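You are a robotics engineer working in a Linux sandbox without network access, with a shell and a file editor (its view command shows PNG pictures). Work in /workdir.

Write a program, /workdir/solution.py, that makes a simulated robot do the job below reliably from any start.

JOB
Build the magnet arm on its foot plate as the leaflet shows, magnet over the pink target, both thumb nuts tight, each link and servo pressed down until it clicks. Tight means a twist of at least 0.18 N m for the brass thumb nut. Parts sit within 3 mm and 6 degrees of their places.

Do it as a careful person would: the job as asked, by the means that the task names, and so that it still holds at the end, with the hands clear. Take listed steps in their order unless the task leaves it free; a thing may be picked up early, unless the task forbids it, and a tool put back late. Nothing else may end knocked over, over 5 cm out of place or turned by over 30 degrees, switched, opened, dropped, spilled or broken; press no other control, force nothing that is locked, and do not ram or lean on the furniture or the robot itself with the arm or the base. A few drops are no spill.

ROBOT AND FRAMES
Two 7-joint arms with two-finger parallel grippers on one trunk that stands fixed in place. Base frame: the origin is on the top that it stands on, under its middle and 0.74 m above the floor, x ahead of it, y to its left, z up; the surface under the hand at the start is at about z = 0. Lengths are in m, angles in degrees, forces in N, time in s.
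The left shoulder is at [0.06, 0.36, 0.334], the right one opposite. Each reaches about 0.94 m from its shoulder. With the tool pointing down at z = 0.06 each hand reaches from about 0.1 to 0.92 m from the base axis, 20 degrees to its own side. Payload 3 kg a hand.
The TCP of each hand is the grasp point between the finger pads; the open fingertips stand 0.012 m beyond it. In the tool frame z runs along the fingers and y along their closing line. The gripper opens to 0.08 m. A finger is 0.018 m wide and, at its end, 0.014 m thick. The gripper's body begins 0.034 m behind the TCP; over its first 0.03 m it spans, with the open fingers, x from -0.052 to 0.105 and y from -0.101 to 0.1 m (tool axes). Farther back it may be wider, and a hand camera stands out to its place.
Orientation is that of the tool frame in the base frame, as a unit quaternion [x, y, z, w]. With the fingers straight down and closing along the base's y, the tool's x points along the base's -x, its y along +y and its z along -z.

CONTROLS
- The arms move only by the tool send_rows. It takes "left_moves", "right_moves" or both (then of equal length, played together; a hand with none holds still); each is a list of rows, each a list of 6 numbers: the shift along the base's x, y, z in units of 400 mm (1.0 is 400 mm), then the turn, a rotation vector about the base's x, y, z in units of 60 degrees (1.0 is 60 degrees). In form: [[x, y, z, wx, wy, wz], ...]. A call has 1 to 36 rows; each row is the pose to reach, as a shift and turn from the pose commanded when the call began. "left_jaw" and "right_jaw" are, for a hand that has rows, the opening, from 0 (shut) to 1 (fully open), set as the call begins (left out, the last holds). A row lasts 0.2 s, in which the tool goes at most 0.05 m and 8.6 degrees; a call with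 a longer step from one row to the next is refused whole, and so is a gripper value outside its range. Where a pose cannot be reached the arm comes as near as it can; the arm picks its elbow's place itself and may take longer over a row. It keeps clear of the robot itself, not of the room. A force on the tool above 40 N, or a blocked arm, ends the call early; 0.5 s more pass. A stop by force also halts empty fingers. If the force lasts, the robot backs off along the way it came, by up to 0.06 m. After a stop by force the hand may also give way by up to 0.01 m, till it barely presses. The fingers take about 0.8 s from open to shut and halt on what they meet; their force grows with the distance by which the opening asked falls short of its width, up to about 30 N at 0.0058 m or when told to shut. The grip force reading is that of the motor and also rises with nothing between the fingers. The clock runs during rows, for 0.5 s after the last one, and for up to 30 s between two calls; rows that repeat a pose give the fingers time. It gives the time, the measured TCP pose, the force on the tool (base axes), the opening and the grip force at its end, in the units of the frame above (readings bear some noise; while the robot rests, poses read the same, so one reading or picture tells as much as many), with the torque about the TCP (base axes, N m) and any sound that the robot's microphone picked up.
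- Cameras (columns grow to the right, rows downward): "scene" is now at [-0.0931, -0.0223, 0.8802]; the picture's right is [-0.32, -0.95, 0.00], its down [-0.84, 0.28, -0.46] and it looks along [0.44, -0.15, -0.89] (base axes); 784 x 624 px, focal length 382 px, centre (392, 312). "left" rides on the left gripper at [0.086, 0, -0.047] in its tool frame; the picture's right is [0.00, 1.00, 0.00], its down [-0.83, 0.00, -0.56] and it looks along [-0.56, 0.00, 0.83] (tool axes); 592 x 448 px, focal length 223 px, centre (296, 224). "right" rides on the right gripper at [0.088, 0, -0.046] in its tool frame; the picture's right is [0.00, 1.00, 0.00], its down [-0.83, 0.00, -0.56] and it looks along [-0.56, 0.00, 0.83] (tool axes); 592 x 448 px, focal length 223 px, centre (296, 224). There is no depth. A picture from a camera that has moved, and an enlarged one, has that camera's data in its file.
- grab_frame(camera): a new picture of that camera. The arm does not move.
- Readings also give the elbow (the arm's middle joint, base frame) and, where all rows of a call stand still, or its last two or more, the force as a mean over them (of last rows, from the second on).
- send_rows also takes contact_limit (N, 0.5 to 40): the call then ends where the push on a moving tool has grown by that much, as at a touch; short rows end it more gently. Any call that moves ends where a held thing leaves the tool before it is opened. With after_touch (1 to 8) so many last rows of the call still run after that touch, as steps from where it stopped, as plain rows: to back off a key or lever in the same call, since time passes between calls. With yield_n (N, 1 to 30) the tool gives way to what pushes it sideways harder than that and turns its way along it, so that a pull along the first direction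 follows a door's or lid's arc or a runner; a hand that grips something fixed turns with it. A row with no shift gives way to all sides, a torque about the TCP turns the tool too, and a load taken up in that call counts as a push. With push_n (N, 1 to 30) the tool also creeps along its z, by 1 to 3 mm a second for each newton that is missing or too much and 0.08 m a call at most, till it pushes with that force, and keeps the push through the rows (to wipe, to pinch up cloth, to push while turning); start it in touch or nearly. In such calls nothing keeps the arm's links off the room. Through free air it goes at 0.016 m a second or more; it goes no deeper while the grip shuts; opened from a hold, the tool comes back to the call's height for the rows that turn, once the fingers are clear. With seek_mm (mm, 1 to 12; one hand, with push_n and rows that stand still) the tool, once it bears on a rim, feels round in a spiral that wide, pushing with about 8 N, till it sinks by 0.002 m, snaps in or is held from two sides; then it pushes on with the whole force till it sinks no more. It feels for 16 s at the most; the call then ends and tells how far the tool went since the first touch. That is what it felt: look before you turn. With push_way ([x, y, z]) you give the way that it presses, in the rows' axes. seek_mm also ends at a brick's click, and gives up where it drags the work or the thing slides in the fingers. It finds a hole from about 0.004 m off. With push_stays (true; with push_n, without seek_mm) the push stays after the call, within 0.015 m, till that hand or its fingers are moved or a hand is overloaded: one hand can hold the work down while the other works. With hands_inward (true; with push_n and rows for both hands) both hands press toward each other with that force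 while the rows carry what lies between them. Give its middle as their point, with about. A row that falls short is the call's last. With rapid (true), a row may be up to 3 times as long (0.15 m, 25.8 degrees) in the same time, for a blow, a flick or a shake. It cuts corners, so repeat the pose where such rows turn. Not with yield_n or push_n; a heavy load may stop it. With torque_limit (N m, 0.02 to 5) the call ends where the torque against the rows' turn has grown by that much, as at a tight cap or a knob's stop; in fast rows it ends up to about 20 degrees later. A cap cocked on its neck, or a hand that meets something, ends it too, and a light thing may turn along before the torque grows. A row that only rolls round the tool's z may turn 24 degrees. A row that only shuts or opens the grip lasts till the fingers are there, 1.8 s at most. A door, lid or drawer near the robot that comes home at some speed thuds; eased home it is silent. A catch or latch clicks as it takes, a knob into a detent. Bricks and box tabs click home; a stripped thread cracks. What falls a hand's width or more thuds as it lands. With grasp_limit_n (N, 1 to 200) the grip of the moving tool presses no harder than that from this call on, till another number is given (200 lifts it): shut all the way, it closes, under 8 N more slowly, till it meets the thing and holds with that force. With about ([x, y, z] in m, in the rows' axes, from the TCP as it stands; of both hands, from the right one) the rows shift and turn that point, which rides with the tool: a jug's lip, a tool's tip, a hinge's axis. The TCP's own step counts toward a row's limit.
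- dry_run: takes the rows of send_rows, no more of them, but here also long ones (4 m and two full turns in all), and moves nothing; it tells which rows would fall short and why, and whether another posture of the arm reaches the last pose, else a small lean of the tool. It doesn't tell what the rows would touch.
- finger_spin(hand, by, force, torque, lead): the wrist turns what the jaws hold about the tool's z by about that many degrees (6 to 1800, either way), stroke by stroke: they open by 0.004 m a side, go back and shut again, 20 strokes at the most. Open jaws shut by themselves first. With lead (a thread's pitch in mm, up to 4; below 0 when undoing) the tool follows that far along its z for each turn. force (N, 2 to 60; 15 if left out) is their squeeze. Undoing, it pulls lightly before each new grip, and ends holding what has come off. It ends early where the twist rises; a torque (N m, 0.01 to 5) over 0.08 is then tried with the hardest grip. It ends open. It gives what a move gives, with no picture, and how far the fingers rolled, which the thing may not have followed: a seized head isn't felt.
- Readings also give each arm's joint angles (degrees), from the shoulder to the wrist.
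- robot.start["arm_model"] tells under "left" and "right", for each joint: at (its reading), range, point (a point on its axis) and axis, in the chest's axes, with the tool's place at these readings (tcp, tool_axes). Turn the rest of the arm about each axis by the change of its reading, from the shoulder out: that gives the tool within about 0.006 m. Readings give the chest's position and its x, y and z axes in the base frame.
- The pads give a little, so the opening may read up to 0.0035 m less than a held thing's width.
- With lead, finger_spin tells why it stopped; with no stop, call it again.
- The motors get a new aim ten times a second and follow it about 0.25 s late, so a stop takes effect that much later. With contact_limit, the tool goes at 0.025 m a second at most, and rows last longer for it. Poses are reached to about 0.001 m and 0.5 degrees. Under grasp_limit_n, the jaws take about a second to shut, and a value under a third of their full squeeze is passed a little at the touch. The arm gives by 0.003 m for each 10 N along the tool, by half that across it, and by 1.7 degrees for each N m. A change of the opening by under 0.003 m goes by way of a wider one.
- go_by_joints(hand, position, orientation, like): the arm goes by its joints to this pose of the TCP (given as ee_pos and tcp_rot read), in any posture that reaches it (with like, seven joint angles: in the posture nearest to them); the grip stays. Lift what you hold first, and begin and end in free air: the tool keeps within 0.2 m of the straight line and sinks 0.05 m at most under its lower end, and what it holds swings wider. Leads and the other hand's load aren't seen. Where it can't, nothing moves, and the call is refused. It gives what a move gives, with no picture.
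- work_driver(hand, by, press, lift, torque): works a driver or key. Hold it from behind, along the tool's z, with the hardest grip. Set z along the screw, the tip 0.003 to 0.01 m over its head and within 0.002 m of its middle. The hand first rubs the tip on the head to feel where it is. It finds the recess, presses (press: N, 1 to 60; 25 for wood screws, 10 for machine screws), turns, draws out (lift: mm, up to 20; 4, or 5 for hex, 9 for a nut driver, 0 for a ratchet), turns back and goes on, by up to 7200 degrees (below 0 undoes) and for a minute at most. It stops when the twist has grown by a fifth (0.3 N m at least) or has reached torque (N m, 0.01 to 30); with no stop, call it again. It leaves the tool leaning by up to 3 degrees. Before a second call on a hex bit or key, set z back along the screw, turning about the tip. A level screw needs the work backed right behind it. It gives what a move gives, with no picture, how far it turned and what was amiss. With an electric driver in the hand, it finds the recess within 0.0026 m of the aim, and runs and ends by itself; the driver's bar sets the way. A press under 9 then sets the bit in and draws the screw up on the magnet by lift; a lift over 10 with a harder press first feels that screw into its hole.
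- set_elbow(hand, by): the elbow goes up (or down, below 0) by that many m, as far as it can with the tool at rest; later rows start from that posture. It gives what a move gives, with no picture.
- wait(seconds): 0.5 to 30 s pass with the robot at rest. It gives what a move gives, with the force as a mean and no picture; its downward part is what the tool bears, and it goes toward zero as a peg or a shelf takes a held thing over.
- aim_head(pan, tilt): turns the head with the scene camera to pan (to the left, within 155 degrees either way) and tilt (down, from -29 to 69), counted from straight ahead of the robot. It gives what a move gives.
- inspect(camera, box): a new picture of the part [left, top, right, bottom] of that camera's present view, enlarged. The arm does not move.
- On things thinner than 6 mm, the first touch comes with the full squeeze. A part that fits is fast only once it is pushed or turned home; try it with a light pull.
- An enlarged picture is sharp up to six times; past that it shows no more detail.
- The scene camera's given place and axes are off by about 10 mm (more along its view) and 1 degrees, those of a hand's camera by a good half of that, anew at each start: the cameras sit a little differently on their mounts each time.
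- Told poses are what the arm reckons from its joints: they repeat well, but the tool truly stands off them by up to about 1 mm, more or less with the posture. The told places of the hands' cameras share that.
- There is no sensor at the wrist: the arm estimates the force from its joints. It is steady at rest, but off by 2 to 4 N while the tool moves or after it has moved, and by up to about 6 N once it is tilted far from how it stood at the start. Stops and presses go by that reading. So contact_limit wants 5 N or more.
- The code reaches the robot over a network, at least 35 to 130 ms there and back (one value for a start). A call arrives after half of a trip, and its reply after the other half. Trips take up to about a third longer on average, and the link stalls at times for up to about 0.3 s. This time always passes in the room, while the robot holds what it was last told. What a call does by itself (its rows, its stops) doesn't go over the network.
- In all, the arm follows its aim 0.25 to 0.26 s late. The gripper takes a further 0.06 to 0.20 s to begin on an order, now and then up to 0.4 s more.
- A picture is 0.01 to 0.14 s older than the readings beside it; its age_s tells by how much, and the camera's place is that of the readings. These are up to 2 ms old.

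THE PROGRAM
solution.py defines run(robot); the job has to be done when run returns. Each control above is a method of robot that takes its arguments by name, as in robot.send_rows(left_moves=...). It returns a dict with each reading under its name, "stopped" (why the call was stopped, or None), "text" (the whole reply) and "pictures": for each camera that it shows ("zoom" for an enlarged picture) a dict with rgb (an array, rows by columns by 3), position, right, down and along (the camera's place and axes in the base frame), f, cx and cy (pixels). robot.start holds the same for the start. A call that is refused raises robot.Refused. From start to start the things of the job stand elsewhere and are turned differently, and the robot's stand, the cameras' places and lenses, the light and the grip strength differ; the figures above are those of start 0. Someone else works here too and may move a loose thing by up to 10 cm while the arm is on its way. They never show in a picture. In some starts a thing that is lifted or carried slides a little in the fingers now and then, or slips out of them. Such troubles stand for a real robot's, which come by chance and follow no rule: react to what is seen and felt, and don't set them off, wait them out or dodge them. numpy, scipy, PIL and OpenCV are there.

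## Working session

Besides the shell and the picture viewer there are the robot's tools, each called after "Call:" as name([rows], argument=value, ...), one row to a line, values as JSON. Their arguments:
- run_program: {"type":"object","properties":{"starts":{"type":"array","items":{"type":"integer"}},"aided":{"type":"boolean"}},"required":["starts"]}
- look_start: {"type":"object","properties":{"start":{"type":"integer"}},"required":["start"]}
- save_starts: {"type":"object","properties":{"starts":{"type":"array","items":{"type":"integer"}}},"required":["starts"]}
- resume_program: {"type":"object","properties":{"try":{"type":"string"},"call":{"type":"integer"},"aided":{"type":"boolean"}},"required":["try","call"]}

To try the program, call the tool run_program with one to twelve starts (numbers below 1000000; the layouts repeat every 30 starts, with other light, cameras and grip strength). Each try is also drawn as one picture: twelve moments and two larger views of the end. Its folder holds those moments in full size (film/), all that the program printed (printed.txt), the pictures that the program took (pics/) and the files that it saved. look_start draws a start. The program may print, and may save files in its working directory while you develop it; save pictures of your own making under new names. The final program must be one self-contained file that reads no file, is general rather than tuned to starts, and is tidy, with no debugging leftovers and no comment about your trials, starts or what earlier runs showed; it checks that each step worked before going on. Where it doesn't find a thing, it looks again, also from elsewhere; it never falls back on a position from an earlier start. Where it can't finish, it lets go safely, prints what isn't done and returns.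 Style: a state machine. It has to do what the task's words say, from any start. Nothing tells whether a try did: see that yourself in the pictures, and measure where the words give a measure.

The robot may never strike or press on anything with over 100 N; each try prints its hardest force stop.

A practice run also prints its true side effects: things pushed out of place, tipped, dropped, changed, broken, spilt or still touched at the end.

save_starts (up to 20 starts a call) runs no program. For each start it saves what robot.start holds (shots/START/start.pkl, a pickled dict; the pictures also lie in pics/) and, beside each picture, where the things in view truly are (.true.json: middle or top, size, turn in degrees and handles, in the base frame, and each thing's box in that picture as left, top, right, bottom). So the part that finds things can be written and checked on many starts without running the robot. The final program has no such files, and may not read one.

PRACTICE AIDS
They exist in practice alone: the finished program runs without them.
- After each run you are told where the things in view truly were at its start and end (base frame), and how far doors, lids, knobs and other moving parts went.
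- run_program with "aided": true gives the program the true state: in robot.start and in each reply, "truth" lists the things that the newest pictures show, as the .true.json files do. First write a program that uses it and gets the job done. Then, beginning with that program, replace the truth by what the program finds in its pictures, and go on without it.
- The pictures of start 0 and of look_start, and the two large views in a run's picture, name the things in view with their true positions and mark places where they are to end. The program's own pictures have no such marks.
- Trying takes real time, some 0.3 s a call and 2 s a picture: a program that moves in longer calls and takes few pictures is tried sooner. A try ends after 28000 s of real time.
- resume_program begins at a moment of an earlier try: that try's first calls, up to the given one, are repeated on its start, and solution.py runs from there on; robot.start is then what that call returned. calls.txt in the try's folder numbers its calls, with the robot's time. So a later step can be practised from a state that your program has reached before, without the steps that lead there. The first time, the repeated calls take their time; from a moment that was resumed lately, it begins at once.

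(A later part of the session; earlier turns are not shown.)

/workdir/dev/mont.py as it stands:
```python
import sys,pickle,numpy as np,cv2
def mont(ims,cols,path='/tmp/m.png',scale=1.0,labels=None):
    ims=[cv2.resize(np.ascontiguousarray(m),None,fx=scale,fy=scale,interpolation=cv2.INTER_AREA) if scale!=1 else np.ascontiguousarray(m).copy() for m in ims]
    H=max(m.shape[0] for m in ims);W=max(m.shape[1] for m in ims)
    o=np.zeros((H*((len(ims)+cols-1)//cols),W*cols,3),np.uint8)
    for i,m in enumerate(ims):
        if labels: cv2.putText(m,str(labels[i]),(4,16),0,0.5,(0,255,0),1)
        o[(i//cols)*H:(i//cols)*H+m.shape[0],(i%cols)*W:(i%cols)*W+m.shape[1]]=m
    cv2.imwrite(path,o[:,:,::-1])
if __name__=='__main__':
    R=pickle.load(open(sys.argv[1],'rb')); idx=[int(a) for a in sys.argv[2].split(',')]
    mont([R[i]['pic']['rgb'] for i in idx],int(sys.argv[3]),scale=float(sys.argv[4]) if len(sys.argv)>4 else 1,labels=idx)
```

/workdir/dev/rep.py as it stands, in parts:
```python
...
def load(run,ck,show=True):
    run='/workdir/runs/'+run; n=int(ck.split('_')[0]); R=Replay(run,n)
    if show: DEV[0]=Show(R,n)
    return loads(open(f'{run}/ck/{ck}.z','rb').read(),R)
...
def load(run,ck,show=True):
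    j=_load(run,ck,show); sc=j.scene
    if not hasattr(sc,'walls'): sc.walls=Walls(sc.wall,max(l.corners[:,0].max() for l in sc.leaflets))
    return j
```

Call:
run_program(starts=[230,231,232,233,234,235,236,237,238,239,242,245])

```text
start 230: the program ran to its end; ended at 1272 s after 821 calls; force stops 0; side effects: none; picture: runs/039_start230/film.png
truly, at the start (base frame, m): base servo middle [0.137, 0.092, 0.024], turned 53.0 degrees; red magnet coil middle [0.251, 0.186, 0.027], turned 147.0 degrees; steel magnet core middle [0.272, -0.354, 0.047], turned 83.0 degrees; brass thumb nut middle [0.187, 0.008, 0.008], turned -7.0 degrees; brass thumb nut middle [0.444, 0.277, 0.008], turned 159.0 degrees; grey turntable middle [0.178, 0.306, 0.011], turned 113.0 degrees; shoulder servo middle [0.404, 0.17, 0.026], turned -172.0 degrees; red link middle [0.439, -0.055, 0.055], turned 98.0 degrees; elbow servo middle [0.356, -0.244, 0.021], turned 40.0 degrees; yellow link middle [0.112, -0.121, 0.018], turned 103.0 degrees; blue magnet bracket middle [0.238, -0.252, 0.006], turned -149.0 degrees; magnet arm leaflet middle [0.583, -0.125, 0.133], turned -88.0 degrees; drilled wood block middle [0.272, -0.354, 0.025], turned -97.0 degrees; gear drive leaflet middle [0.593, 0.45, 0.133], turned -90.0 degrees
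truly, at the end (base frame, m): base servo middle [0.354, 0.031, 0.037], turned 90.0 degrees; red magnet coil middle [0.353, -0.107, 0.227], turned 4.0 degrees; steel magnet core middle [0.354, -0.107, 0.222], turned 30.0 degrees; brass thumb nut middle [0.354, -0.013, 0.057], turned 71.0 degrees; brass thumb nut middle [0.354, 0.073, 0.057], turned 6.0 degrees; grey turntable middle [0.354, 0.031, 0.064], turned 90.0 degrees; shoulder servo middle [0.354, 0.031, 0.088], turned 90.0 degrees; red link middle [0.354, 0.03, 0.143], turned -90.0 degrees; elbow servo middle [0.354, 0.03, 0.207], turned -90.0 degrees; yellow link middle [0.354, -0.011, 0.225], turned -90.0 degrees; blue magnet bracket middle [0.354, -0.088, 0.237], turned -90.0 degrees
The magnet arm is built.

start 231: the program ran to its end; ended at 1157 s after 736 calls; force stops 3, the hardest at 44 N; side effects: none; picture: runs/039_start231/film.png
truly, at the start (base frame, m): base servo middle [0.133, 0.198, 0.024], turned -149.0 degrees; red magnet coil middle [0.229, 0.053, 0.027], turned -150.0 degrees; steel magnet core middle [0.348, -0.338, 0.047], turned 125.0 degrees; brass thumb nut middle [0.13, -0.214, 0.008], turned -63.0 degrees; brass thumb nut middle [0.154, 0.056, 0.008], turned 149.0 degrees; grey turntable middle [0.258, 0.204, 0.011], turned -99.0 degrees; shoulder servo middle [0.384, 0.321, 0.026], turned -41.0 degrees; red link middle [0.426, -0.023, 0.055], turned -169.0 degrees; elbow servo middle [0.445, -0.084, 0.021], turned -80.0 degrees; yellow link middle [0.193, -0.077, 0.018], turned 112.0 degrees; blue magnet bracket middle [0.292, -0.194, 0.006], turned 55.0 degrees; magnet arm leaflet middle [0.603, -0.022, 0.133], turned -87.0 degrees; gear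 drive leaflet middle [0.593, 0.45, 0.133], turned -90.0 degrees; drilled wood block middle [0.348, -0.338, 0.025], turned -55.0 degrees
truly, at the end (base frame, m): base servo middle [0.354, 0.03, 0.037], turned 90.0 degrees; red magnet coil middle [0.229, 0.053, 0.027], turned -150.0 degrees; steel magnet core middle [0.348, -0.338, 0.047], turned 125.0 degrees; brass thumb nut middle [0.354, -0.013, 0.057], turned 137.0 degrees; brass thumb nut middle [0.354, 0.073, 0.057], turned 20.0 degrees; grey turntable middle [0.354, 0.03, 0.064], turned 90.0 degrees; shoulder servo middle [0.354, 0.03, 0.088], turned 90.0 degrees; red link middle [0.354, -0.063, 0.057], turned 88.0 degrees; elbow servo middle [0.352, -0.116, 0.093], turned -92.0 degrees; yellow link middle [0.351, -0.154, 0.069], turned -92.0 degrees; blue magnet bracket middle [0.292, -0.194, 0.006], turned 55.0 degrees
Stopped because the yellow link met something on its way down. Not done: yellow link, blue magnet bracket, red magnet coil, steel magnet core.

start 232: the program ran to its end; ended at 1008 s after 683 calls; force stops 0; side effects: none; picture: runs/039_start232/film.png
truly, at the start (base frame, m): base servo middle [0.255, 0.191, 0.024], turned 59.0 degrees; red magnet coil middle [0.082, 0.221, 0.027], turned 68.0 degrees; steel magnet core middle [0.203, -0.341, 0.047], turned 85.0 degrees; brass thumb nut middle [0.221, -0.058, 0.008], turned 90.0 degrees; brass thumb nut middle [0.508, 0.184, 0.008], turned -155.0 degrees; grey turntable middle [0.399, 0.311, 0.011], turned 157.0 degrees; shoulder servo middle [0.391, 0.171, 0.026], turned 10.0 degrees; red link middle [0.113, -0.029, 0.055], turned 157.0 degrees; elbow servo middle [0.226, -0.131, 0.021], turned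 119.0 degrees; yellow link middle [0.29, -0.228, 0.018], turned 25.0 degrees; blue magnet bracket middle [0.292, -0.432, 0.006], turned -80.0 degrees; magnet arm leaflet middle [0.563, -0.106, 0.133], turned -92.0 degrees; gear drive leaflet middle [0.593, 0.45, 0.133], turned -90.0 degrees
truly, at the end (base frame, m): base servo middle [0.354, 0.031, 0.037], turned -90.0 degrees; red magnet coil middle [0.355, -0.108, 0.227], turned 167.0 degrees; steel magnet core middle [0.356, -0.108, 0.222], turned 30.0 degrees; brass thumb nut middle [0.354, 0.073, 0.057], turned -64.0 degrees; brass thumb nut middle [0.354, -0.013, 0.057], turned -129.0 degrees; grey turntable middle [0.354, 0.031, 0.064], turned 90.0 degrees; shoulder servo middle [0.354, 0.031, 0.088], turned -89.0 degrees; red link middle [0.354, 0.03, 0.143], turned -90.0 degrees; elbow servo middle [0.354, 0.03, 0.207], turned -90.0 degrees; yellow link middle [0.355, -0.011, 0.225], turned -90.0 degrees; blue magnet bracket middle [0.355, -0.088, 0.237], turned -90.0 degrees
The magnet arm is built.

start 233: the program ran to its end; ended at 803 s after 556 calls; force stops 0; side effects: none; picture: runs/039_start233/film.png
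truly, at the start (base frame, m): base servo middle [0.322, 0.285, 0.024], turned -2.0 degrees; red magnet coil middle [0.335, 0.358, 0.027], turned -9.0 degrees; steel magnet core middle [0.253, -0.184, 0.047], turned 110.0 degrees; brass thumb nut middle [0.371, 0.233, 0.008], turned -173.0 degrees; brass thumb nut middle [0.139, -0.131, 0.008], turned -61.0 degrees; grey turntable middle [0.132, 0.11, 0.011], turned -69.0 degrees; shoulder servo middle [0.401, 0.158, 0.026], turned 27.0 degrees; red link middle [0.184, -0.275, 0.055], turned -169.0 degrees; elbow servo middle [0.283, -0.383, 0.021], turned 150.0 degrees; yellow link middle [0.361, -0.256, 0.018], turned -51.0 degrees; blue magnet bracket middle [0.402, 0.003, 0.006], turned 11.0 degrees; magnet arm leaflet middle [0.553, 0.062, 0.133], turned -90.0 degrees; drilled wood block middle [0.253, -0.184, 0.025], turned -70.0 degrees; gear drive leaflet middle [0.543, 0.5, 0.133], turned -90.0 degrees
truly, at the end (base frame, m): base servo middle [0.304, 0.081, 0.036], turned 90.0 degrees; red magnet coil middle [0.303, -0.057, 0.227], turned 51.0 degrees; steel magnet core middle [0.303, -0.057, 0.222], turned -151.0 degrees; brass thumb nut middle [0.304, 0.123, 0.057], turned -7.0 degrees; brass thumb nut middle [0.304, 0.037, 0.057], turned 136.0 degrees; grey turntable middle [0.304, 0.081, 0.064], turned -90.0 degrees; shoulder servo middle [0.304, 0.08, 0.088], turned 90.0 degrees; red link middle [0.304, 0.08, 0.143], turned -90.0 degrees; elbow servo middle [0.304, 0.08, 0.207], turned 90.0 degrees; yellow link middle [0.304, 0.039, 0.225], turned -90.0 degrees; blue magnet bracket middle [0.304, -0.038, 0.237], turned -90.0 degrees
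The magnet arm is built.

start 234: the program ran to its end; ended at 739 s after 520 calls; force stops 0; side effects: none; picture: runs/039_start234/film.png
truly, at the start (base frame, m): base servo middle [0.23, 0.021, 0.024], turned 166.0 degrees; red magnet coil middle [0.371, 0.233, 0.027], turned -21.0 degrees; steel magnet core middle [0.291, -0.38, 0.047], turned 56.0 degrees; brass thumb nut middle [0.406, -0.178, 0.008], turned -71.0 degrees; brass thumb nut middle [0.137, 0.084, 0.008], turned -66.0 degrees; grey turntable middle [0.254, 0.242, 0.011], turned 152.0 degrees; shoulder servo middle [0.3, 0.345, 0.026], turned 173.0 degrees; red link middle [0.243, -0.275, 0.055], turned -105.0 degrees; elbow servo middle [0.381, -0.403, 0.021], turned -146.0 degrees; yellow link middle [0.161, -0.151, 0.018], turned 179.0 degrees; blue magnet bracket middle [0.111, -0.063, 0.006], turned 0.0 degrees; magnet arm leaflet middle [0.575, -0.083, 0.133], turned -85.0 degrees; drilled wood block middle [0.291, -0.38, 0.025], turned -124.0 degrees
truly, at the end (base frame, m): base servo middle [0.355, 0.03, 0.037], turned -90.0 degrees; red magnet coil middle [0.352, -0.108, 0.227], turned 39.0 degrees; steel magnet core middle [0.353, -0.108, 0.222], turned -29.0 degrees; brass thumb nut middle [0.354, -0.013, 0.057], turned 136.0 degrees; brass thumb nut middle [0.354, 0.073, 0.057], turned 171.0 degrees; grey turntable middle [0.355, 0.03, 0.064], turned 90.0 degrees; shoulder servo middle [0.355, 0.03, 0.088], turned -90.0 degrees; red link middle [0.355, 0.03, 0.143], turned 90.0 degrees; elbow servo middle [0.355, 0.03, 0.207], turned -91.0 degrees; yellow link middle [0.354, -0.011, 0.225], turned -91.0 degrees; blue magnet bracket middle [0.353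, -0.088, 0.237], turned -91.0 degrees
The magnet arm is built.

start 235: the program ran to its end; ended at 755 s after 540 calls; force stops 0; side effects: none; picture: runs/039_start235/film.png
truly, at the start (base frame, m): base servo middle [0.256, 0.133, 0.024], turned -2.0 degrees; red magnet coil middle [0.299, 0.047, 0.027], turned 70.0 degrees; steel magnet core middle [0.314, -0.47, 0.047], turned 56.0 degrees; brass thumb nut middle [0.441, 0.131, 0.008], turned 70.0 degrees; brass thumb nut middle [0.163, 0.222, 0.008], turned -50.0 degrees; grey turntable middle [0.431, -0.232, 0.011], turned -81.0 degrees; shoulder servo middle [0.26, -0.111, 0.026], turned 70.0 degrees; red link middle [0.427, -0.491, 0.055], turned 149.0 degrees; elbow servo middle [0.4, -0.324, 0.021], turned -68.0 degrees; yellow link middle [0.14, 0.027, 0.018], turned 177.0 degrees; blue magnet bracket middle [0.189, -0.248, 0.006], turned -104.0 degrees; magnet arm leaflet middle [0.611, -0.093, 0.133], turned -92.0 degrees; drilled wood block middle [0.314, -0.47, 0.025], turned -124.0 degrees; gear drive leaflet middle [0.593, 0.35, 0.133], turned -90.0 degrees
truly, at the end (base frame, m): base servo middle [0.354, -0.07, 0.037], turned -90.0 degrees; red magnet coil middle [0.354, -0.207, 0.227], turned 167.0 degrees; steel magnet core middle [0.354, -0.206, 0.222], turned 90.0 degrees; brass thumb nut middle [0.354, -0.027, 0.057], turned 96.0 degrees; brass thumb nut middle [0.354, -0.113, 0.057], turned -21.0 degrees; grey turntable middle [0.354, -0.07, 0.064], turned -90.0 degrees; shoulder servo middle [0.354, -0.07, 0.088], turned -90.0 degrees; red link middle [0.354, -0.07, 0.143], turned -90.0 degrees; elbow servo middle [0.354, -0.07, 0.207], turned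 90.0 degrees; yellow link middle [0.355, -0.111, 0.225], turned -90.0 degrees; blue magnet bracket middle [0.355, -0.188, 0.237], turned -90.0 degrees
The magnet arm is built.

start 236: the program ran to its end; ended at 755 s after 520 calls; force stops 0; side effects: none; picture: runs/039_start236/film.png
truly, at the start (base frame, m): base servo middle [0.316, 0.191, 0.024], turned -89.0 degrees; red magnet coil middle [0.458, 0.132, 0.027], turned 158.0 degrees; steel magnet core middle [0.189, -0.27, 0.047], turned 66.0 degrees; brass thumb nut middle [0.113, 0.194, 0.008], turned 84.0 degrees; brass thumb nut middle [0.199, 0.193, 0.008], turned 152.0 degrees; grey turntable middle [0.178, 0.017, 0.011], turned -117.0 degrees; shoulder servo middle [0.335, 0.335, 0.026], turned -56.0 degrees; red link middle [0.319, -0.335, 0.055], turned 178.0 degrees; elbow servo middle [0.313, -0.213, 0.021], turned -78.0 degrees; yellow link middle [0.194, -0.127, 0.018], turned 173.0 degrees; blue magnet bracket middle [0.401, -0.189, 0.006], turned -172.0 degrees; magnet arm leaflet middle [0.599, -0.066, 0.133], turned -90.0 degrees; gear drive leaflet middle [0.593, 0.45, 0.133], turned -90.0 degrees; drilled wood block middle [0.189, -0.27, 0.025], turned -114.0 degrees
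truly, at the end (base frame, m): base servo middle [0.354, 0.031, 0.037], turned 90.0 degrees; red magnet coil middle [0.355, -0.107, 0.227], turned -150.0 degrees; steel magnet core middle [0.355, -0.106, 0.222], turned -30.0 degrees; brass thumb nut middle [0.354, -0.013, 0.057], turned 110.0 degrees; brass thumb nut middle [0.354, 0.073, 0.057], turned 176.0 degrees; grey turntable middle [0.354, 0.031, 0.064], turned 90.0 degrees; shoulder servo middle [0.354, 0.03, 0.088], turned -90.0 degrees; red link middle [0.354, 0.03, 0.143], turned 90.0 degrees; elbow servo middle [0.354, 0.03, 0.207], turned 90.0 degrees; yellow link middle [0.354, -0.011, 0.225], turned -90.0 degrees; blue magnet bracket middle [0.354, -0.088, 0.237], turned -90.0 degrees
The magnet arm is built.

start 237: the program ran to its end; ended at 1001 s after 464 calls; force stops 0; side effects: none; picture: runs/039_start237/film.png
truly, at the start (base frame, m): base servo middle [0.239, 0.315, 0.024], turned 26.0 degrees; red magnet coil middle [0.442, 0.039, 0.027], turned -43.0 degrees; steel magnet core middle [0.338, -0.375, 0.047], turned 101.0 degrees; brass thumb nut middle [0.323, -0.208, 0.008], turned 88.0 degrees; brass thumb nut middle [0.4, 0.284, 0.008], turned -24.0 degrees; grey turntable middle [0.028, 0.106, 0.011], turned 116.0 degrees; shoulder servo middle [0.247, 0.194, 0.026], turned -117.0 degrees; red link middle [0.252, -0.289, 0.055], turned -17.0 degrees; elbow servo middle [0.371, -0.306, 0.021], turned 89.0 degrees; yellow link middle [0.176, 0.051, 0.018], turned -29.0 degrees; blue magnet bracket middle [0.183, -0.13, 0.006], turned 31.0 degrees; magnet arm leaflet middle [0.594, -0.016, 0.133], turned -95.0 degrees; gear drive leaflet middle [0.593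, 0.45, 0.133], turned -90.0 degrees; drilled wood block middle [0.338, -0.375, 0.025], turned -79.0 degrees
truly, at the end (base frame, m): base servo middle [0.355, 0.03, 0.036], turned 90.0 degrees; red magnet coil middle [0.442, 0.039, 0.027], turned -43.0 degrees; steel magnet core middle [0.338, -0.375, 0.047], turned 101.0 degrees; brass thumb nut middle [0.354, -0.013, 0.057], turned 134.0 degrees; brass thumb nut middle [0.354, 0.073, 0.057], turned -5.0 degrees; grey turntable middle [-0.032, 0.062, 0.011], turned 154.0 degrees; shoulder servo middle [0.247, 0.194, 0.026], turned -117.0 degrees; red link middle [0.252, -0.289, 0.055], turned -17.0 degrees; elbow servo middle [0.371, -0.306, 0.021], turned 89.0 degrees; yellow link middle [0.176, 0.051, 0.018], turned -29.0 degrees; blue magnet bracket middle [0.183, -0.13, 0.006], turned 31.0 degrees
Stopped because no hand can bring the grey turntable to its seat. Not done: grey turntable, shoulder servo, red link, elbow servo, yellow link, blue magnet bracket, red magnet coil, steel magnet core.

start 238: the program ran to its end; ended at 726 s after 428 calls; force stops 0; side effects: none; picture: runs/039_start238/film.png
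truly, at the start (base frame, m): base servo middle [0.313, 0.131, 0.024], turned -123.0 degrees; red magnet coil middle [0.21, 0.18, 0.027], turned 94.0 degrees; steel magnet core middle [0.253, -0.253, 0.047], turned 64.0 degrees; brass thumb nut middle [0.445, 0.352, 0.008], turned 91.0 degrees; brass thumb nut middle [0.463, 0.15, 0.008], turned 15.0 degrees; grey turntable middle [0.296, 0.235, 0.011], turned 175.0 degrees; shoulder servo middle [0.183, 0.129, 0.026], turned 168.0 degrees; red link middle [0.162, 0.002, 0.055], turned -10.0 degrees; elbow servo middle [0.179, -0.249, 0.021], turned 26.0 degrees; yellow link middle [0.354, -0.288, 0.018], turned 124.0 degrees; blue magnet bracket middle [0.211, -0.16, 0.006], turned -9.0 degrees; magnet arm leaflet middle [0.617, -0.046, 0.133], turned -91.0 degrees; gear drive leaflet middle [0.593, 0.45, 0.133], turned -90.0 degrees; drilled wood block middle [0.253, -0.253, 0.025], turned -116.0 degrees
truly, at the end (base frame, m): base servo middle [0.354, 0.03, 0.037], turned 90.0 degrees; red magnet coil middle [0.21, 0.18, 0.027], turned 94.0 degrees; steel magnet core middle [0.253, -0.253, 0.047], turned 64.0 degrees; brass thumb nut middle [0.354, -0.013, 0.057], turned -56.0 degrees; brass thumb nut middle [0.354, 0.073, 0.057], turned -144.0 degrees; grey turntable middle [0.354, 0.03, 0.064], turned -90.0 degrees; shoulder servo middle [0.172, 0.138, 0.018], turned -22.0 degrees; red link middle [0.162, 0.002, 0.055], turned -10.0 degrees; elbow servo middle [0.179, -0.249, 0.021], turned 26.0 degrees; yellow link middle [0.354, -0.288, 0.018], turned 124.0 degrees; blue magnet bracket middle [0.211, -0.16, 0.006], turned -9.0 degrees
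Stopped because the left hand did not get through: . Not done: shoulder servo, red link, elbow servo, yellow link, blue magnet bracket, red magnet coil, steel magnet core.

start 239: the program ran to its end; ended at 805 s after 308 calls; force stops 0; side effects: none; picture: runs/039_start239/film.png
truly, at the start (base frame, m): base servo middle [0.246, 0.024, 0.024], turned -110.0 degrees; red magnet coil middle [0.254, 0.141, 0.027], turned 170.0 degrees; steel magnet core middle [0.26, -0.356, 0.047], turned 115.0 degrees; brass thumb nut middle [0.279, -0.186, 0.008], turned -43.0 degrees; grey turntable middle [0.134, 0.24, 0.011], turned 94.0 degrees; shoulder servo middle [0.289, 0.218, 0.026], turned 71.0 degrees; red link middle [0.222, -0.264, 0.055], turned -96.0 degrees; elbow servo middle [0.298, -0.281, 0.021], turned 0.0 degrees; yellow link middle [0.151, -0.097, 0.018], turned -2.0 degrees; blue magnet bracket middle [0.439, -0.241, 0.006], turned 27.0 degrees; magnet arm leaflet middle [0.605, 0.008, 0.133], turned -89.0 degrees; drilled wood block middle [0.26, -0.356, 0.025], turned -65.0 degrees
truly, at the end (base frame, m): base servo middle [0.354, 0.031, 0.037], turned 90.0 degrees; red magnet coil middle [0.254, 0.141, 0.027], turned 170.0 degrees; steel magnet core middle [0.26, -0.356, 0.047], turned 115.0 degrees; brass thumb nut middle [0.062, -0.028, 0.008], turned 82.0 degrees; brass thumb nut middle [0.354, 0.073, 0.057], turned -2.0 degrees; grey turntable middle [0.134, 0.24, 0.011], turned 94.0 degrees; shoulder servo middle [0.289, 0.218, 0.026], turned 71.0 degrees; red link middle [0.222, -0.264, 0.055], turned -96.0 degrees; elbow servo middle [0.298, -0.281, 0.021], turned 0.0 degrees; yellow link middle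 [0.151, -0.097, 0.018], turned -2.0 degrees; blue magnet bracket middle [0.439, -0.241, 0.006], turned 27.0 degrees
Stopped because no hand can bring the brass thumb nut to its seat. Not done: brass thumb nut, grey turntable, shoulder servo, red link, elbow servo, yellow link, blue magnet bracket, red magnet coil, steel magnet core.

start 242: the program ran to its end; ended at 807 s after 567 calls; force stops 0; side effects: none; picture: runs/039_start242/film.png
truly, at the start (base frame, m): base servo middle [0.361, 0.178, 0.024], turned 109.0 degrees; red magnet coil middle [0.229, 0.292, 0.027], turned 76.0 degrees; steel magnet core middle [0.334, -0.369, 0.047], turned 101.0 degrees; brass thumb nut middle [0.263, 0.046, 0.008], turned 85.0 degrees; brass thumb nut middle [0.166, 0.04, 0.008], turned -12.0 degrees; grey turntable middle [0.33, 0.287, 0.011], turned 115.0 degrees; shoulder servo middle [0.239, 0.219, 0.026], turned -46.0 degrees; red link middle [0.249, -0.02, 0.055], turned 25.0 degrees; elbow servo middle [0.19, -0.303, 0.021], turned -114.0 degrees; yellow link middle [0.434, -0.079, 0.018], turned -82.0 degrees; blue magnet bracket middle [0.305, -0.211, 0.006], turned -8.0 degrees; drilled wood block middle [0.334, -0.369, 0.025], turned -79.0 degrees; magnet arm leaflet middle [0.61, -0.048, 0.133], turned -91.0 degrees; gear drive leaflet middle [0.593, 0.45, 0.133], turned -90.0 degrees
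truly, at the end (base frame, m): base servo middle [0.354, 0.029, 0.036], turned 90.0 degrees; red magnet coil middle [0.354, -0.108, 0.227], turned -14.0 degrees; steel magnet core middle [0.355, -0.108, 0.222], turned 90.0 degrees; brass thumb nut middle [0.354, -0.013, 0.057], turned 133.0 degrees; brass thumb nut middle [0.354, 0.073, 0.057], turned -145.0 degrees; grey turntable middle [0.354, 0.029, 0.064], turned 90.0 degrees; shoulder servo middle [0.354, 0.029, 0.088], turned -90.0 degrees; red link middle [0.354, 0.029, 0.143], turned 90.0 degrees; elbow servo middle [0.354, 0.029, 0.207], turned -90.0 degrees; yellow link middle [0.354, -0.012, 0.225], turned -90.0 degrees; blue magnet bracket middle [0.354, -0.089, 0.237], turned -90.0 degrees
The magnet arm is built.

start 245: the program ran to its end; ended at 2963 s after 1308 calls; force stops 0; side effects: none; picture: runs/039_start245/film.png
truly, at the start (base frame, m): base servo middle [0.25, 0.196, 0.024], turned 179.0 degrees; red magnet coil middle [0.071, 0.207, 0.027], turned 175.0 degrees; steel magnet core middle [0.338, -0.409, 0.047], turned 96.0 degrees; brass thumb nut middle [0.393, 0.115, 0.008], turned -30.0 degrees; brass thumb nut middle [0.155, 0.052, 0.008], turned -72.0 degrees; grey turntable middle [0.359, 0.032, 0.011], turned 141.0 degrees; shoulder servo middle [0.274, 0.056, 0.026], turned 138.0 degrees; red link middle [0.399, -0.302, 0.055], turned 129.0 degrees; elbow servo middle [0.471, -0.078, 0.021], turned 90.0 degrees; yellow link middle [0.155, -0.183, 0.018], turned -29.0 degrees; blue magnet bracket middle [0.468, -0.508, 0.006], turned -122.0 degrees; magnet arm leaflet middle [0.609, -0.093, 0.133], turned -89.0 degrees; drilled wood block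 middle [0.338, -0.409, 0.025], turned -84.0 degrees; gear drive leaflet middle [0.593, 0.35, 0.133], turned -90.0 degrees
truly, at the end (base frame, m): base servo middle [0.355, -0.07, 0.037], turned 90.0 degrees; red magnet coil middle [0.071, 0.207, 0.027], turned 175.0 degrees; steel magnet core middle [0.338, -0.409, 0.047], turned 96.0 degrees; brass thumb nut middle [0.354, -0.027, 0.057], turned -9.0 degrees; brass thumb nut middle [0.354, -0.113, 0.057], turned 163.0 degrees; grey turntable middle [0.355, -0.07, 0.064], turned 91.0 degrees; shoulder servo middle [0.355, -0.07, 0.088], turned -89.0 degrees; red link middle [0.358, -0.185, 0.057], turned 91.0 degrees; elbow servo middle [0.358, -0.239, 0.093], turned 90.0 degrees; yellow link middle [0.359, -0.277, 0.069], turned -90.0 degrees; blue magnet bracket middle [0.468, -0.508, 0.006], turned -122.0 degrees
Stopped because the yellow link is not to be found. Not done: yellow link, blue magnet bracket, red magnet coil, steel magnet core.
```

```bash
cd /workdir/runs; ls 039_start231; ls 039_start231/pics | tail -4; ls 039_start231/film; wc -l 039_start231/calls.txt; sed -n '1,3p;400,404p' 039_start231/calls.txt | cut -c1-400; grep -n -i "pop\|thud\|force stop\|left the tool\|snap" 039_start231/calls.txt | cut -c1-200; grep -n -i "pop\|thud\|left the tool\|snap" 039_start245/calls.txt | cut -c1-200; cat 039_start231/pics/$(ls 039_start231/pics | tail -2 | head -1) | head -c 600
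```

```text
calls.txt
film
film.png
pics
printed.txt
solution.py
782_zoom.json
782_zoom.png
786_zoom.json
786_zoom.png
00_0s.png
01_38s.png
02_80s.png
03_119s.png
04_167s.png
05_264s.png
06_377s.png
07_581s.png
08_688s.png
09_820s.png
10_1016s.png
11_1157s.png
736 039_start231/calls.txt
1 1.2 s send_rows
2 2.4 s send_rows
3 3.8 s go_by_joints
400 572.2 s send_rows
401 575.0 s go_by_joints
402 575.0 s inspect
403 577.0 s send_rows
404 577.7 s send_rows
{"position": [0.3402, -0.2561, 0.1564], "right": [-0.9949, 0.094, 0.0355], "down": [0.0959, 0.7814, 0.6167], "along": [0.0302, 0.617, -0.7864], "f": 237.2, "cx": 279.0, "cy": 209.6, "age_s": 0.031}
```

View /workdir/runs/039_start231/film.png

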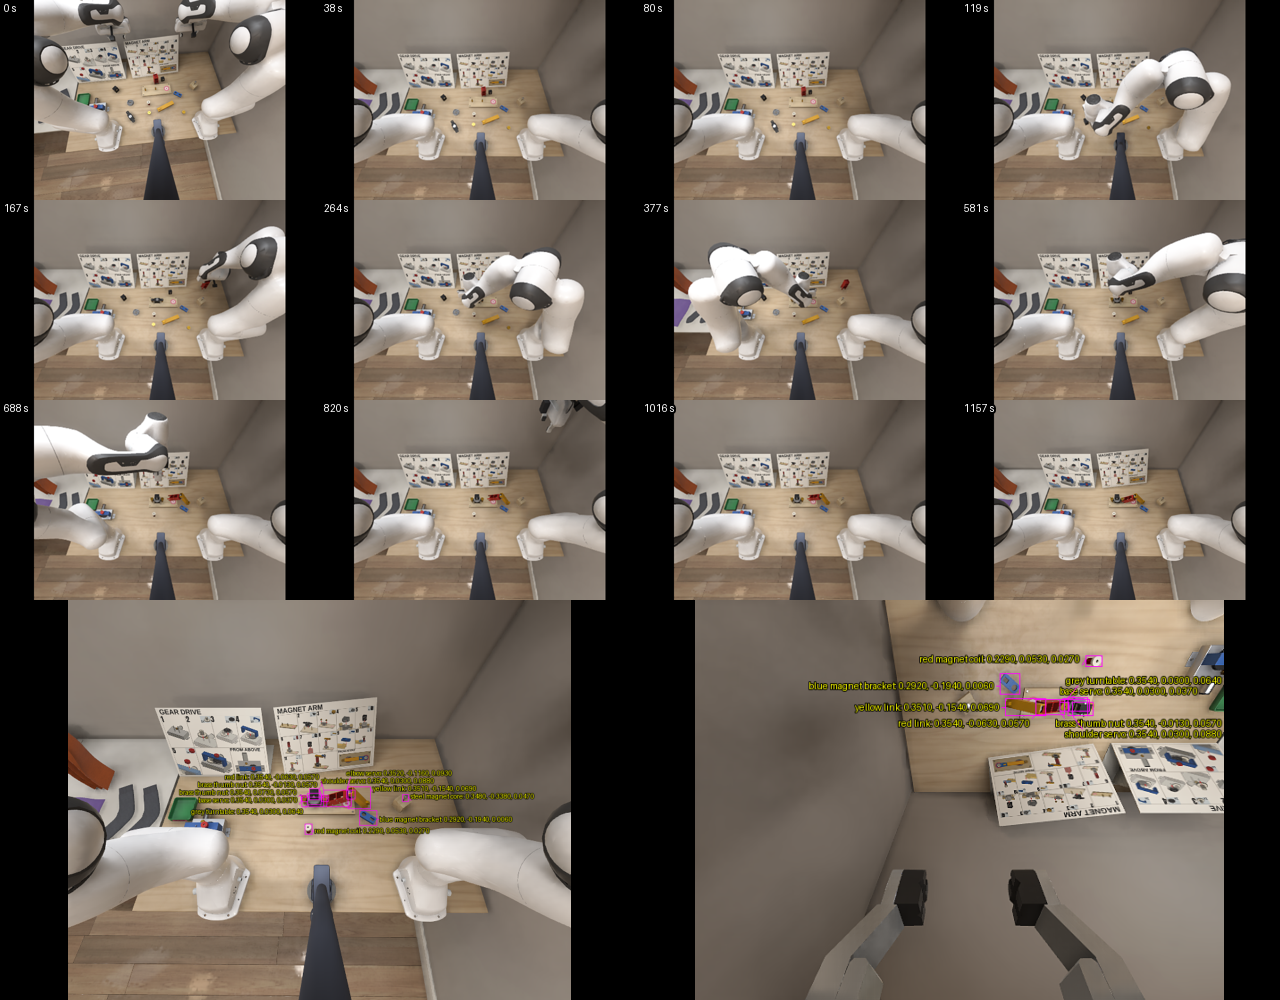

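```bash
cd /workdir/dev; cat > _p.py <<'EOF'
import sys,glob,os,cv2,json
from mont import mont
def pics(run):
    d='/workdir/runs/'+run
    calls=[l.split() for l in open(d+'/calls.txt')]
    files=sorted(glob.glob(d+'/pics/*.png'),key=lambda p:int(os.path.basename(p).split('_')[0]))
    want=[c for c in calls if c[3] in('inspect','grab_frame')]
    return list(zip(want[::-1],files[::-1]))[::-1],calls
if __name__=='__main__':
    run,a,b=sys.argv[1],int(sys.argv[2]),int(sys.argv[3]); P,calls=pics(run)
    sel=[(c,f) for c,f in P if a<=int(c[0])<=b][::int(sys.argv[6]) if len(sys.argv)>6 else 1]
    mont([cv2.resize(cv2.imread(f)[:,:,::-1],(592,448)) for c,f in sel],int(sys.argv[4]),scale=float(sys.argv[5]),labels=[c[0]+' '+c[1] for c,f in sel])
    for c,f in sel: print(c[0],json.load(open(f[:-3]+'json'))['position'],end='; ')
    print(); print(' '.join(f"{c[0]}:{c[1]}{c[3][0] if c[3]!='grab_frame' else 'F'}" for c in calls if a<=int(c[0])<=b))
EOF
python -B _p.py 039_start231 405 490 5 0.5; cp /tmp/m.png /tmp/m1.png; ls /workdir/runs/039_start245/film
```

```text
406 [0.3521, -0.0544, 0.2708]; 416 [0.3532, -0.0541, 0.2878]; 420 [0.3607, -0.098, 0.1686]; 421 [0.3607, -0.0981, 0.1686]; 424 [0.3634, -0.0995, 0.1196]; 432 [0.268, 0.0303, 0.3242]; 436 [0.2662, 0.0305, 0.283]; 445 [0.2658, 0.031, 0.3139]; 448 [-0.0887, -0.0, 0.8808]; 454 [0.2334, -0.1781, 0.1558]; 455 [0.2334, -0.1782, 0.1555]; 458 [0.2348, -0.1797, 0.106]; 466 [0.3538, 0.0969, 0.3309]; 470 [0.3547, 0.0984, 0.3]; 480 [0.3541, 0.0988, 0.3236]; 484 [0.354, 0.0989, 0.4338]; 485 [0.354, 0.0988, 0.4337]; 488 [0.3301, 0.0434, 0.4434]; 
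405:579.5s 406:579.5i 407:580.5s 408:581.2s 409:582.0s 410:582.7s 411:583.5s 412:585.2s 413:587.2s 414:588.2s 415:589.5s 416:589.6i 417:591.7s 418:594.1g 419:595.5s 420:595.5F 421:595.7i 422:596.2d 423:597.4s 424:597.4i 425:598.3s 426:600.2s 427:601.2s 428:602.4s 429:604.5g 430:606.1g 431:607.0s 432:607.1i 433:608.1s 434:608.8s 435:610.4s 436:610.4i 437:611.3s 438:612.1s 439:612.9s 440:613.6s 441:615.4s 442:616.6s 443:617.6s 444:618.9s 445:619.0i 446:621.0g 447:622.8g 448:622.9i 449:625.1s 450:627.5g 451:629.6g 452:631.7g 453:632.7s 454:632.7F 455:632.9i 456:633.5d 457:634.6s 458:634.7i 459:635.6s 460:637.5s 461:638.5s 462:639.6s 463:641.8s 464:645.7g 465:646.7s 466:646.7i 467:647.7s 468:648.4s 469:650.2s 470:650.2i 471:651.1s 472:651.8s 473:652.6s 474:653.5s 475:654.2s 476:656.0s 477:657.7s 478:658.7s 479:660.0s 480:660.0i 481:661.0s 482:662.8s 483:664.2s 484:664.2F 485:664.4i 486:688.2s 487:689.5g 488:689.5F 489:690.9s 490:692.6s
00_0s.png
01_73s.png
02_123s.png
03_288s.png
04_442s.png
05_759s.png
06_946s.png
07_1299s.png
08_1613s.png
09_2214s.png
10_2587s.png
11_2963s.png
```

View /tmp/m1.png

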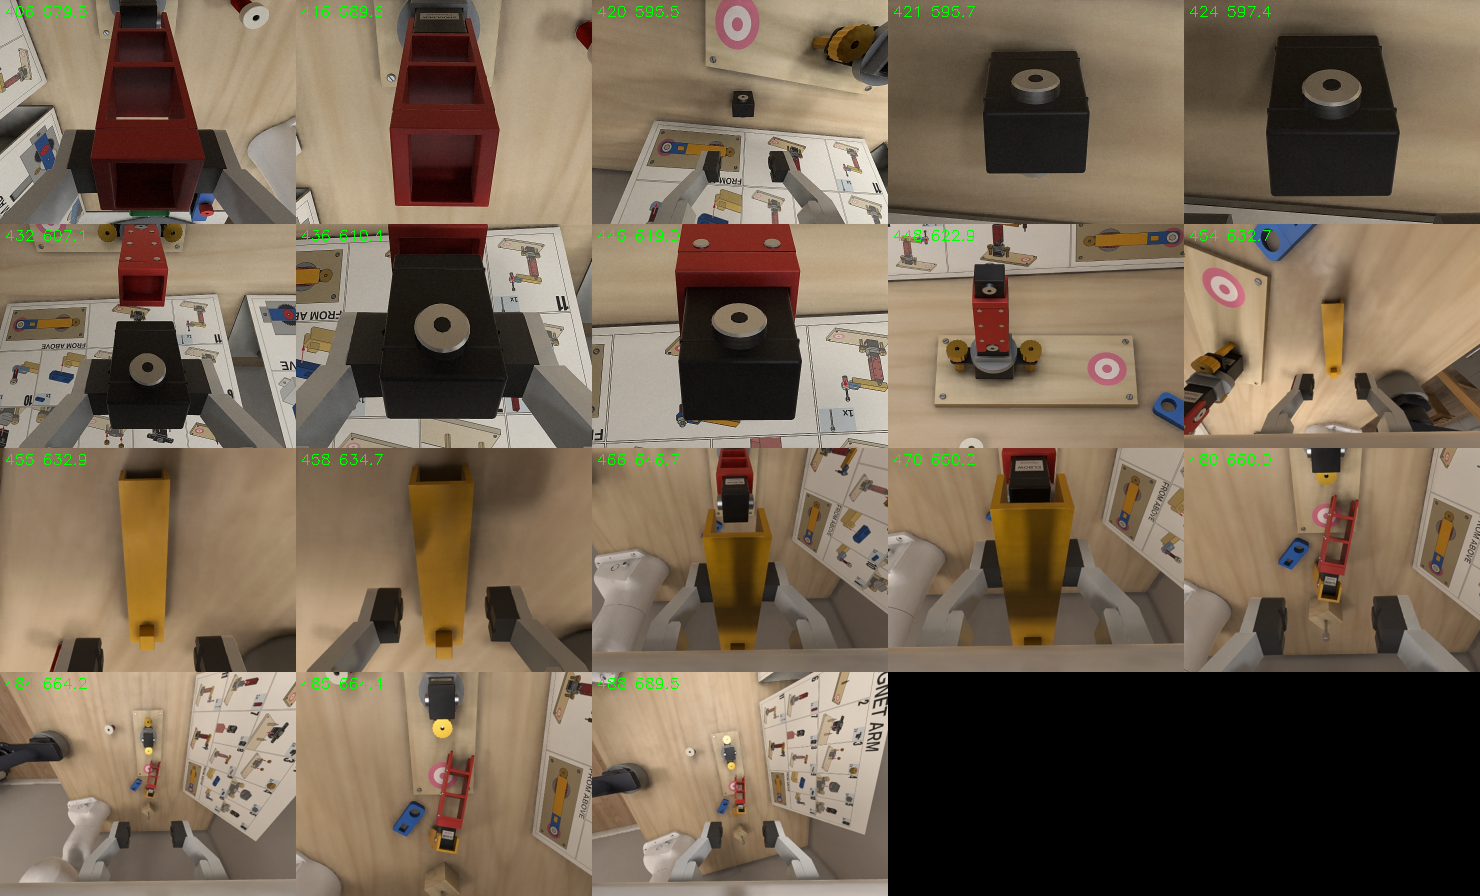

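```bash
cd /workdir/dev; python -B - <<'EOF'
from _p import *
for run in ('039_start231','039_start245','039_start230','039_start232','039_start233','039_start242'):
    P,calls=pics(run)
    print(run,[(c[0],c[1]) for c,f in P if json.load(open(f[:-3]+'json'))['position'][2]>.8 and int(c[0])>100][:40])
EOF
```

```text
039_start231 [('448', '622.9'), ('496', '704.1'), ('497', '704.5'), ('498', '706.1'), ('499', '715.5'), ('500', '715.9'), ('501', '717.5')]
039_start245 [('447', '721.8'), ('502', '805.2'), ('503', '807.0'), ('504', '819.7'), ('505', '821.5'), ('506', '832.6'), ('507', '832.9'), ('508', '834.2'), ('605', '1065.8'), ('606', '1067.0'), ('607', '1075.6'), ('608', '1076.7'), ('609', '1084.3'), ('610', '1084.6'), ('611', '1086.0'), ('762', '1426.6'), ('763', '1427.9'), ('764', '1436.7'), ('765', '1436.9'), ('766', '1438.1'), ('767', '1448.3'), ('768', '1448.8'), ('769', '1449.2'), ('770', '1450.8'), ('861', '1690.9'), ('862', '1692.0'), ('863', '1701.0'), ('864', '1702.2'), ('865', '1712.2'), ('866', '1712.6'), ('867', '1714.5'), ('958', '1968.3'), ('959', '1969.6'), ('960', '1981.1'), ('961', '1982.3'), ('962', '1994.0'), ('963', '1994.3'), ('964', '1995.9'), ('1056', '2240.8'), ('1057', '2242.0')]
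039_start230 [('821', '1272.0')]
039_start232 [('568', '839.9'), ('569', '840.2'), ('683', '1007.9')]
039_start233 [('556', '802.6')]
039_start242 [('567', '806.9')]
```

```bash
cd /workdir/dev; python -B _p.py 039_start245 400 490 5 0.5; cp /tmp/m.png /tmp/m1.png; cat ../src/f_body.py; sed -n 1,58p ../src/h_space.py
```

```text
401 [0.3989, -0.2536, 0.1714]; 402 [0.399, -0.2536, 0.1715]; 405 [0.3976, -0.253, 0.1223]; 416 [0.3734, -0.3796, 0.1975]; 417 [0.3735, -0.3797, 0.1974]; 420 [0.4129, -0.2963, 0.1587]; 421 [0.4129, -0.2963, 0.1588]; 424 [0.4154, -0.299, 0.1079]; 433 [0.3445, -0.0705, 0.374]; 437 [0.3211, -0.071, 0.3327]; 443 [0.3207, -0.0699, 0.3629]; 447 [-0.0887, -0.0, 0.8809]; 452 [0.2471, -0.1302, 0.1748]; 453 [0.2471, -0.1301, 0.1749]; 456 [0.2467, -0.1315, 0.1254]; 464 [0.1851, 0.0749, 0.1248]; 470 [0.1835, 0.0741, 0.1349]; 473 [0.0877, -0.0857, 0.1545]; 474 [0.0876, -0.0856, 0.1545]; 477 [0.0876, -0.0847, 0.1049]; 484 [0.3549, -0.0012, 0.3308]; 488 [0.3555, -0.0031, 0.2999]; 
400:643.7g 401:643.8F 402:644.6i 403:646.5d 404:647.7s 405:647.8i 406:649.8s 407:651.9s 408:654.9s 409:655.7s 410:661.7s 411:662.5s 412:664.1s 413:665.0s 414:666.8s 415:668.3s 416:668.4F 417:669.2i 418:683.9s 419:686.6g 420:686.7F 421:687.3i 422:689.1d 423:690.3s 424:690.4i 425:692.0s 426:694.0s 427:695.2s 428:696.5s 429:698.1s 430:700.5g 431:704.3g 432:705.3s 433:705.4i 434:707.3s 435:708.1s 436:709.9s 437:710.0i 438:710.9s 439:712.7s 440:714.1s 441:715.1s 442:716.5s 443:716.6i 444:718.5g 445:720.1g 446:721.7g 447:721.8i 448:730.7s 449:733.5g 450:736.1g 451:737.2s 452:737.3F 453:737.5i 454:738.1d 455:739.4s 456:739.5i 457:740.6s 458:742.6s 459:743.6s 460:744.8s 461:747.6s 462:749.6g 463:751.4s 464:751.5i 465:752.5s 466:754.3s 467:756.0s 468:757.2s 469:758.6s 470:758.7i 471:761.7s 472:765.2g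 473:765.3F 474:765.5i 475:766.1d 476:767.3s 477:767.5i 478:768.4s 479:770.5s 480:771.5s 481:772.7s 482:775.5s 483:779.7g 484:779.8i 485:780.8s 486:781.6s 487:783.4s 488:783.6i 489:784.5s 490:786.3s
# ---------------------------------------------------------------- the robot's body

def spheres(points, radius):
    return np.c_[points, np.full(len(points), radius)]


def rod(a, b, radius):
    return spheres(np.linspace(a, b, 2 + int(math.dist(a, b) / (0.6 * radius))), radius)


MAST = np.r_[rod((0, 0, 0), (0, 0, 0.06), 0.047), rod((-0.03, 0, 0.1), (0.04, 0, 0.1), 0.04),
             rod((0, 0, 0.1), (-0.12, 0, 0.75), 0.028), [(-0.13, 0, 0.86, 0.13)]]
PARKED = np.array([0.0, -28.5, 0.0, 80.0, 0.0, 128.5, 0.0])
KEEP_OUT = 0.032


def arm_foot(kinematics):
    column = [(0, 0, 0, 76), (0, 0, 35, 73), (0, 0, 70, 67)] + [(0, 0, z, 61) for z in range(100, 340, 25)]
    heel = [(x, y, 15, 62) for x in (-30, -70, -100) for y in (-35, 35)]
    return np.array(column + heel) * MM + np.r_[kinematics.shoulder[:2], 0, 0]


def arm_links(kinematics, joints, opening=0.08):
    """Spheres on an arm, from its shoulder to its fingertips."""
    (shoulder, _, upper, elbow, wrist, _, flange), axes, tool = (result[0] for result in kinematics.chain(joints))
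    sideways = 0.065 * axes[1]
    hand = [((0, -0.07, -0.07), (0, 0.07, -0.07), 0.045), ((0.06, 0, -0.07), (0.08, 0, -0.07), 0.035)]
    hand += [((0, side * (opening / 2 + 0.008), 0.003), (0, side * (opening / 2 + 0.018), -0.034), 0.017)
             for side in (-1, 1)]
    return np.concatenate([rod(shoulder - sideways, shoulder + sideways, 0.066), rod(shoulder, upper, 0.07),
                           rod(upper, elbow, 0.075), rod(elbow, wrist, 0.07), rod(wrist, flange, 0.06),
                           rod(flange, carry(tool, (0, 0, -0.1)), 0.055)]
                          + [rod(*carry(tool, ends), radius) for *ends, radius in hand])


def forearm_balls(places, axes):
    """For many postures: the centres of balls on the arm from above the elbow to the flange, and their radii."""
    upper, elbow, wrist, flange = (places[:, k] for k in (2, 3, 4, 6))
    balls = [(upper, 0.08), (flange, 0.06)] + [(elbow + share * (wrist - elbow), 0.072) for share in np.arange(7) / 6]
    for side in (-1, 1):
        balls += [(elbow + 0.055 * side * axes[:, 3], 0.068), (wrist + 0.07 * side * axes[:, 5], 0.06),
                  (0.7 * wrist + 0.3 * elbow + 0.06 * side * axes[:, 5], 0.04)]
    return np.stack([centre for centre, _ in balls], 1), np.array([radius for _, radius in balls])


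def gripper_boxes(opening):
    """Corners of boxes around the gripper's half on the +y side: the finger from its tip up, then the rest."""
    half = opening / MM / 2
    return MM * np.array([((-9, half, -4), (9, half + 15, 12)), ((-11, half, -13), (11, half + 23, -4)),
                          ((-13, half, -34), (13, half + 31, -13)), ((-21, -1, -100), (21, 102, -34)),
                          ((-53, -1, -80), (0, 17, -44)), ((0, -1, -95), (107, 15, -47)),
                          ((-26, -1, -155), (26, 102, -100)), ((-47, -1, -260), (47, 47, -90))])


GRIPPER_OUTLINE = MM * np.array([(x, y, z) for x, y in ((107, 0), (-53, 0), *product((-26, 26), (-102, 102)))
                                 for z in (-34, -130)] + [(0, -50, 12), (0, 50, 12)])


class Fingers(Shape):
    """The fingers, somewhat enlarged. They only hide things, so they need no edge points."""

    def __init__(self, opening):
        half = opening / MM / 2 - 1
        self.prisms = [Prism("black", span(-wide, wide, *sorted((side * half, side * (half + thick)))), low, high)
                       for side in (-1, 1) for wide, thick, low, high in ((11, 18, -10, 14), (13, 32, -34, -6))]
        self.prisms.append(Prism("white", oblong(40, 204), -100, -33))
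        self.cloud = np.zeros((1, 3))


# ---------------------------------------------------------------- keeping clear of things

def box_room(points, radii, boxes):
    """The least distance between some spheres and some boxes, below zero where they overlap."""
    beyond = np.maximum(boxes[:, :1] - points, points - boxes[:, 1:])
    distance = np.linalg.norm(np.maximum(beyond, 0), axis=2) + np.minimum(beyond.max(2), 0)
    return (distance - radii).min(initial=0.1)


def gripper_room(pose, opening, balls):
    """The least distance between the gripper and some spheres."""
    local, radii = carry(inverse(pose), balls[:, :3]), balls[:, 3]
    local[:, 1] = np.abs(local[:, 1])
    close = (np.abs(local) - radii[:, None] < (0.13, 0.125, 0.32)).all(1) & (local[:, 2] - radii < 0.035)
    return box_room(local[close], radii[close], gripper_boxes(opening))


def finger_heights(pose, opening):
    """The heights of the gripper's pieces over the table, the fingertips' first."""
    boxes = gripper_boxes(opening) * [[[1, 0, 1], [1, 1, 1]]]
    boxes[:, 0, 1] = -boxes[:, 1, 1]
    return pose[2, 3] + (boxes * pose[2, :3]).min(1).sum(1)


def table_room(pose, opening):
    """How well the gripper clears the table. Its fingertips may come nearer than the rest of it."""
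    heights = finger_heights(pose, opening)
    return min(4 * heights[0] - 2 * MM, heights[1:].min() - MM)


JOINT_WEIGHTS = np.array([1, 1, 0.7, 0.8, 0.4, 0.5, 0.3])


def lift_of(kind):
    """How far a thing is first lifted straight up. The core has to leave its block."""
    return 0.06 if kind is CORE else 0.025


def tug_lift(thing):
    """How far a loosely held thing is lifted: just off the table, but well off the built arm."""
    return 0.025 if thing.perched else 4 * MM


@dataclass
class Walls:
    """The y of the wall on the right, and the x up to which the wall ahead surely leaves room."""
    side: float = -math.inf
    back: float = math.inf

    def room(self, points):
        return np.minimum(points[..., 1] - self.side, self.back - points[..., 0])


@dataclass
class Access:
    """How an arm makes a straight stroke: how awkward that is, and its pose and posture at the far end."""
    cost: float
    far: np.ndarray
```

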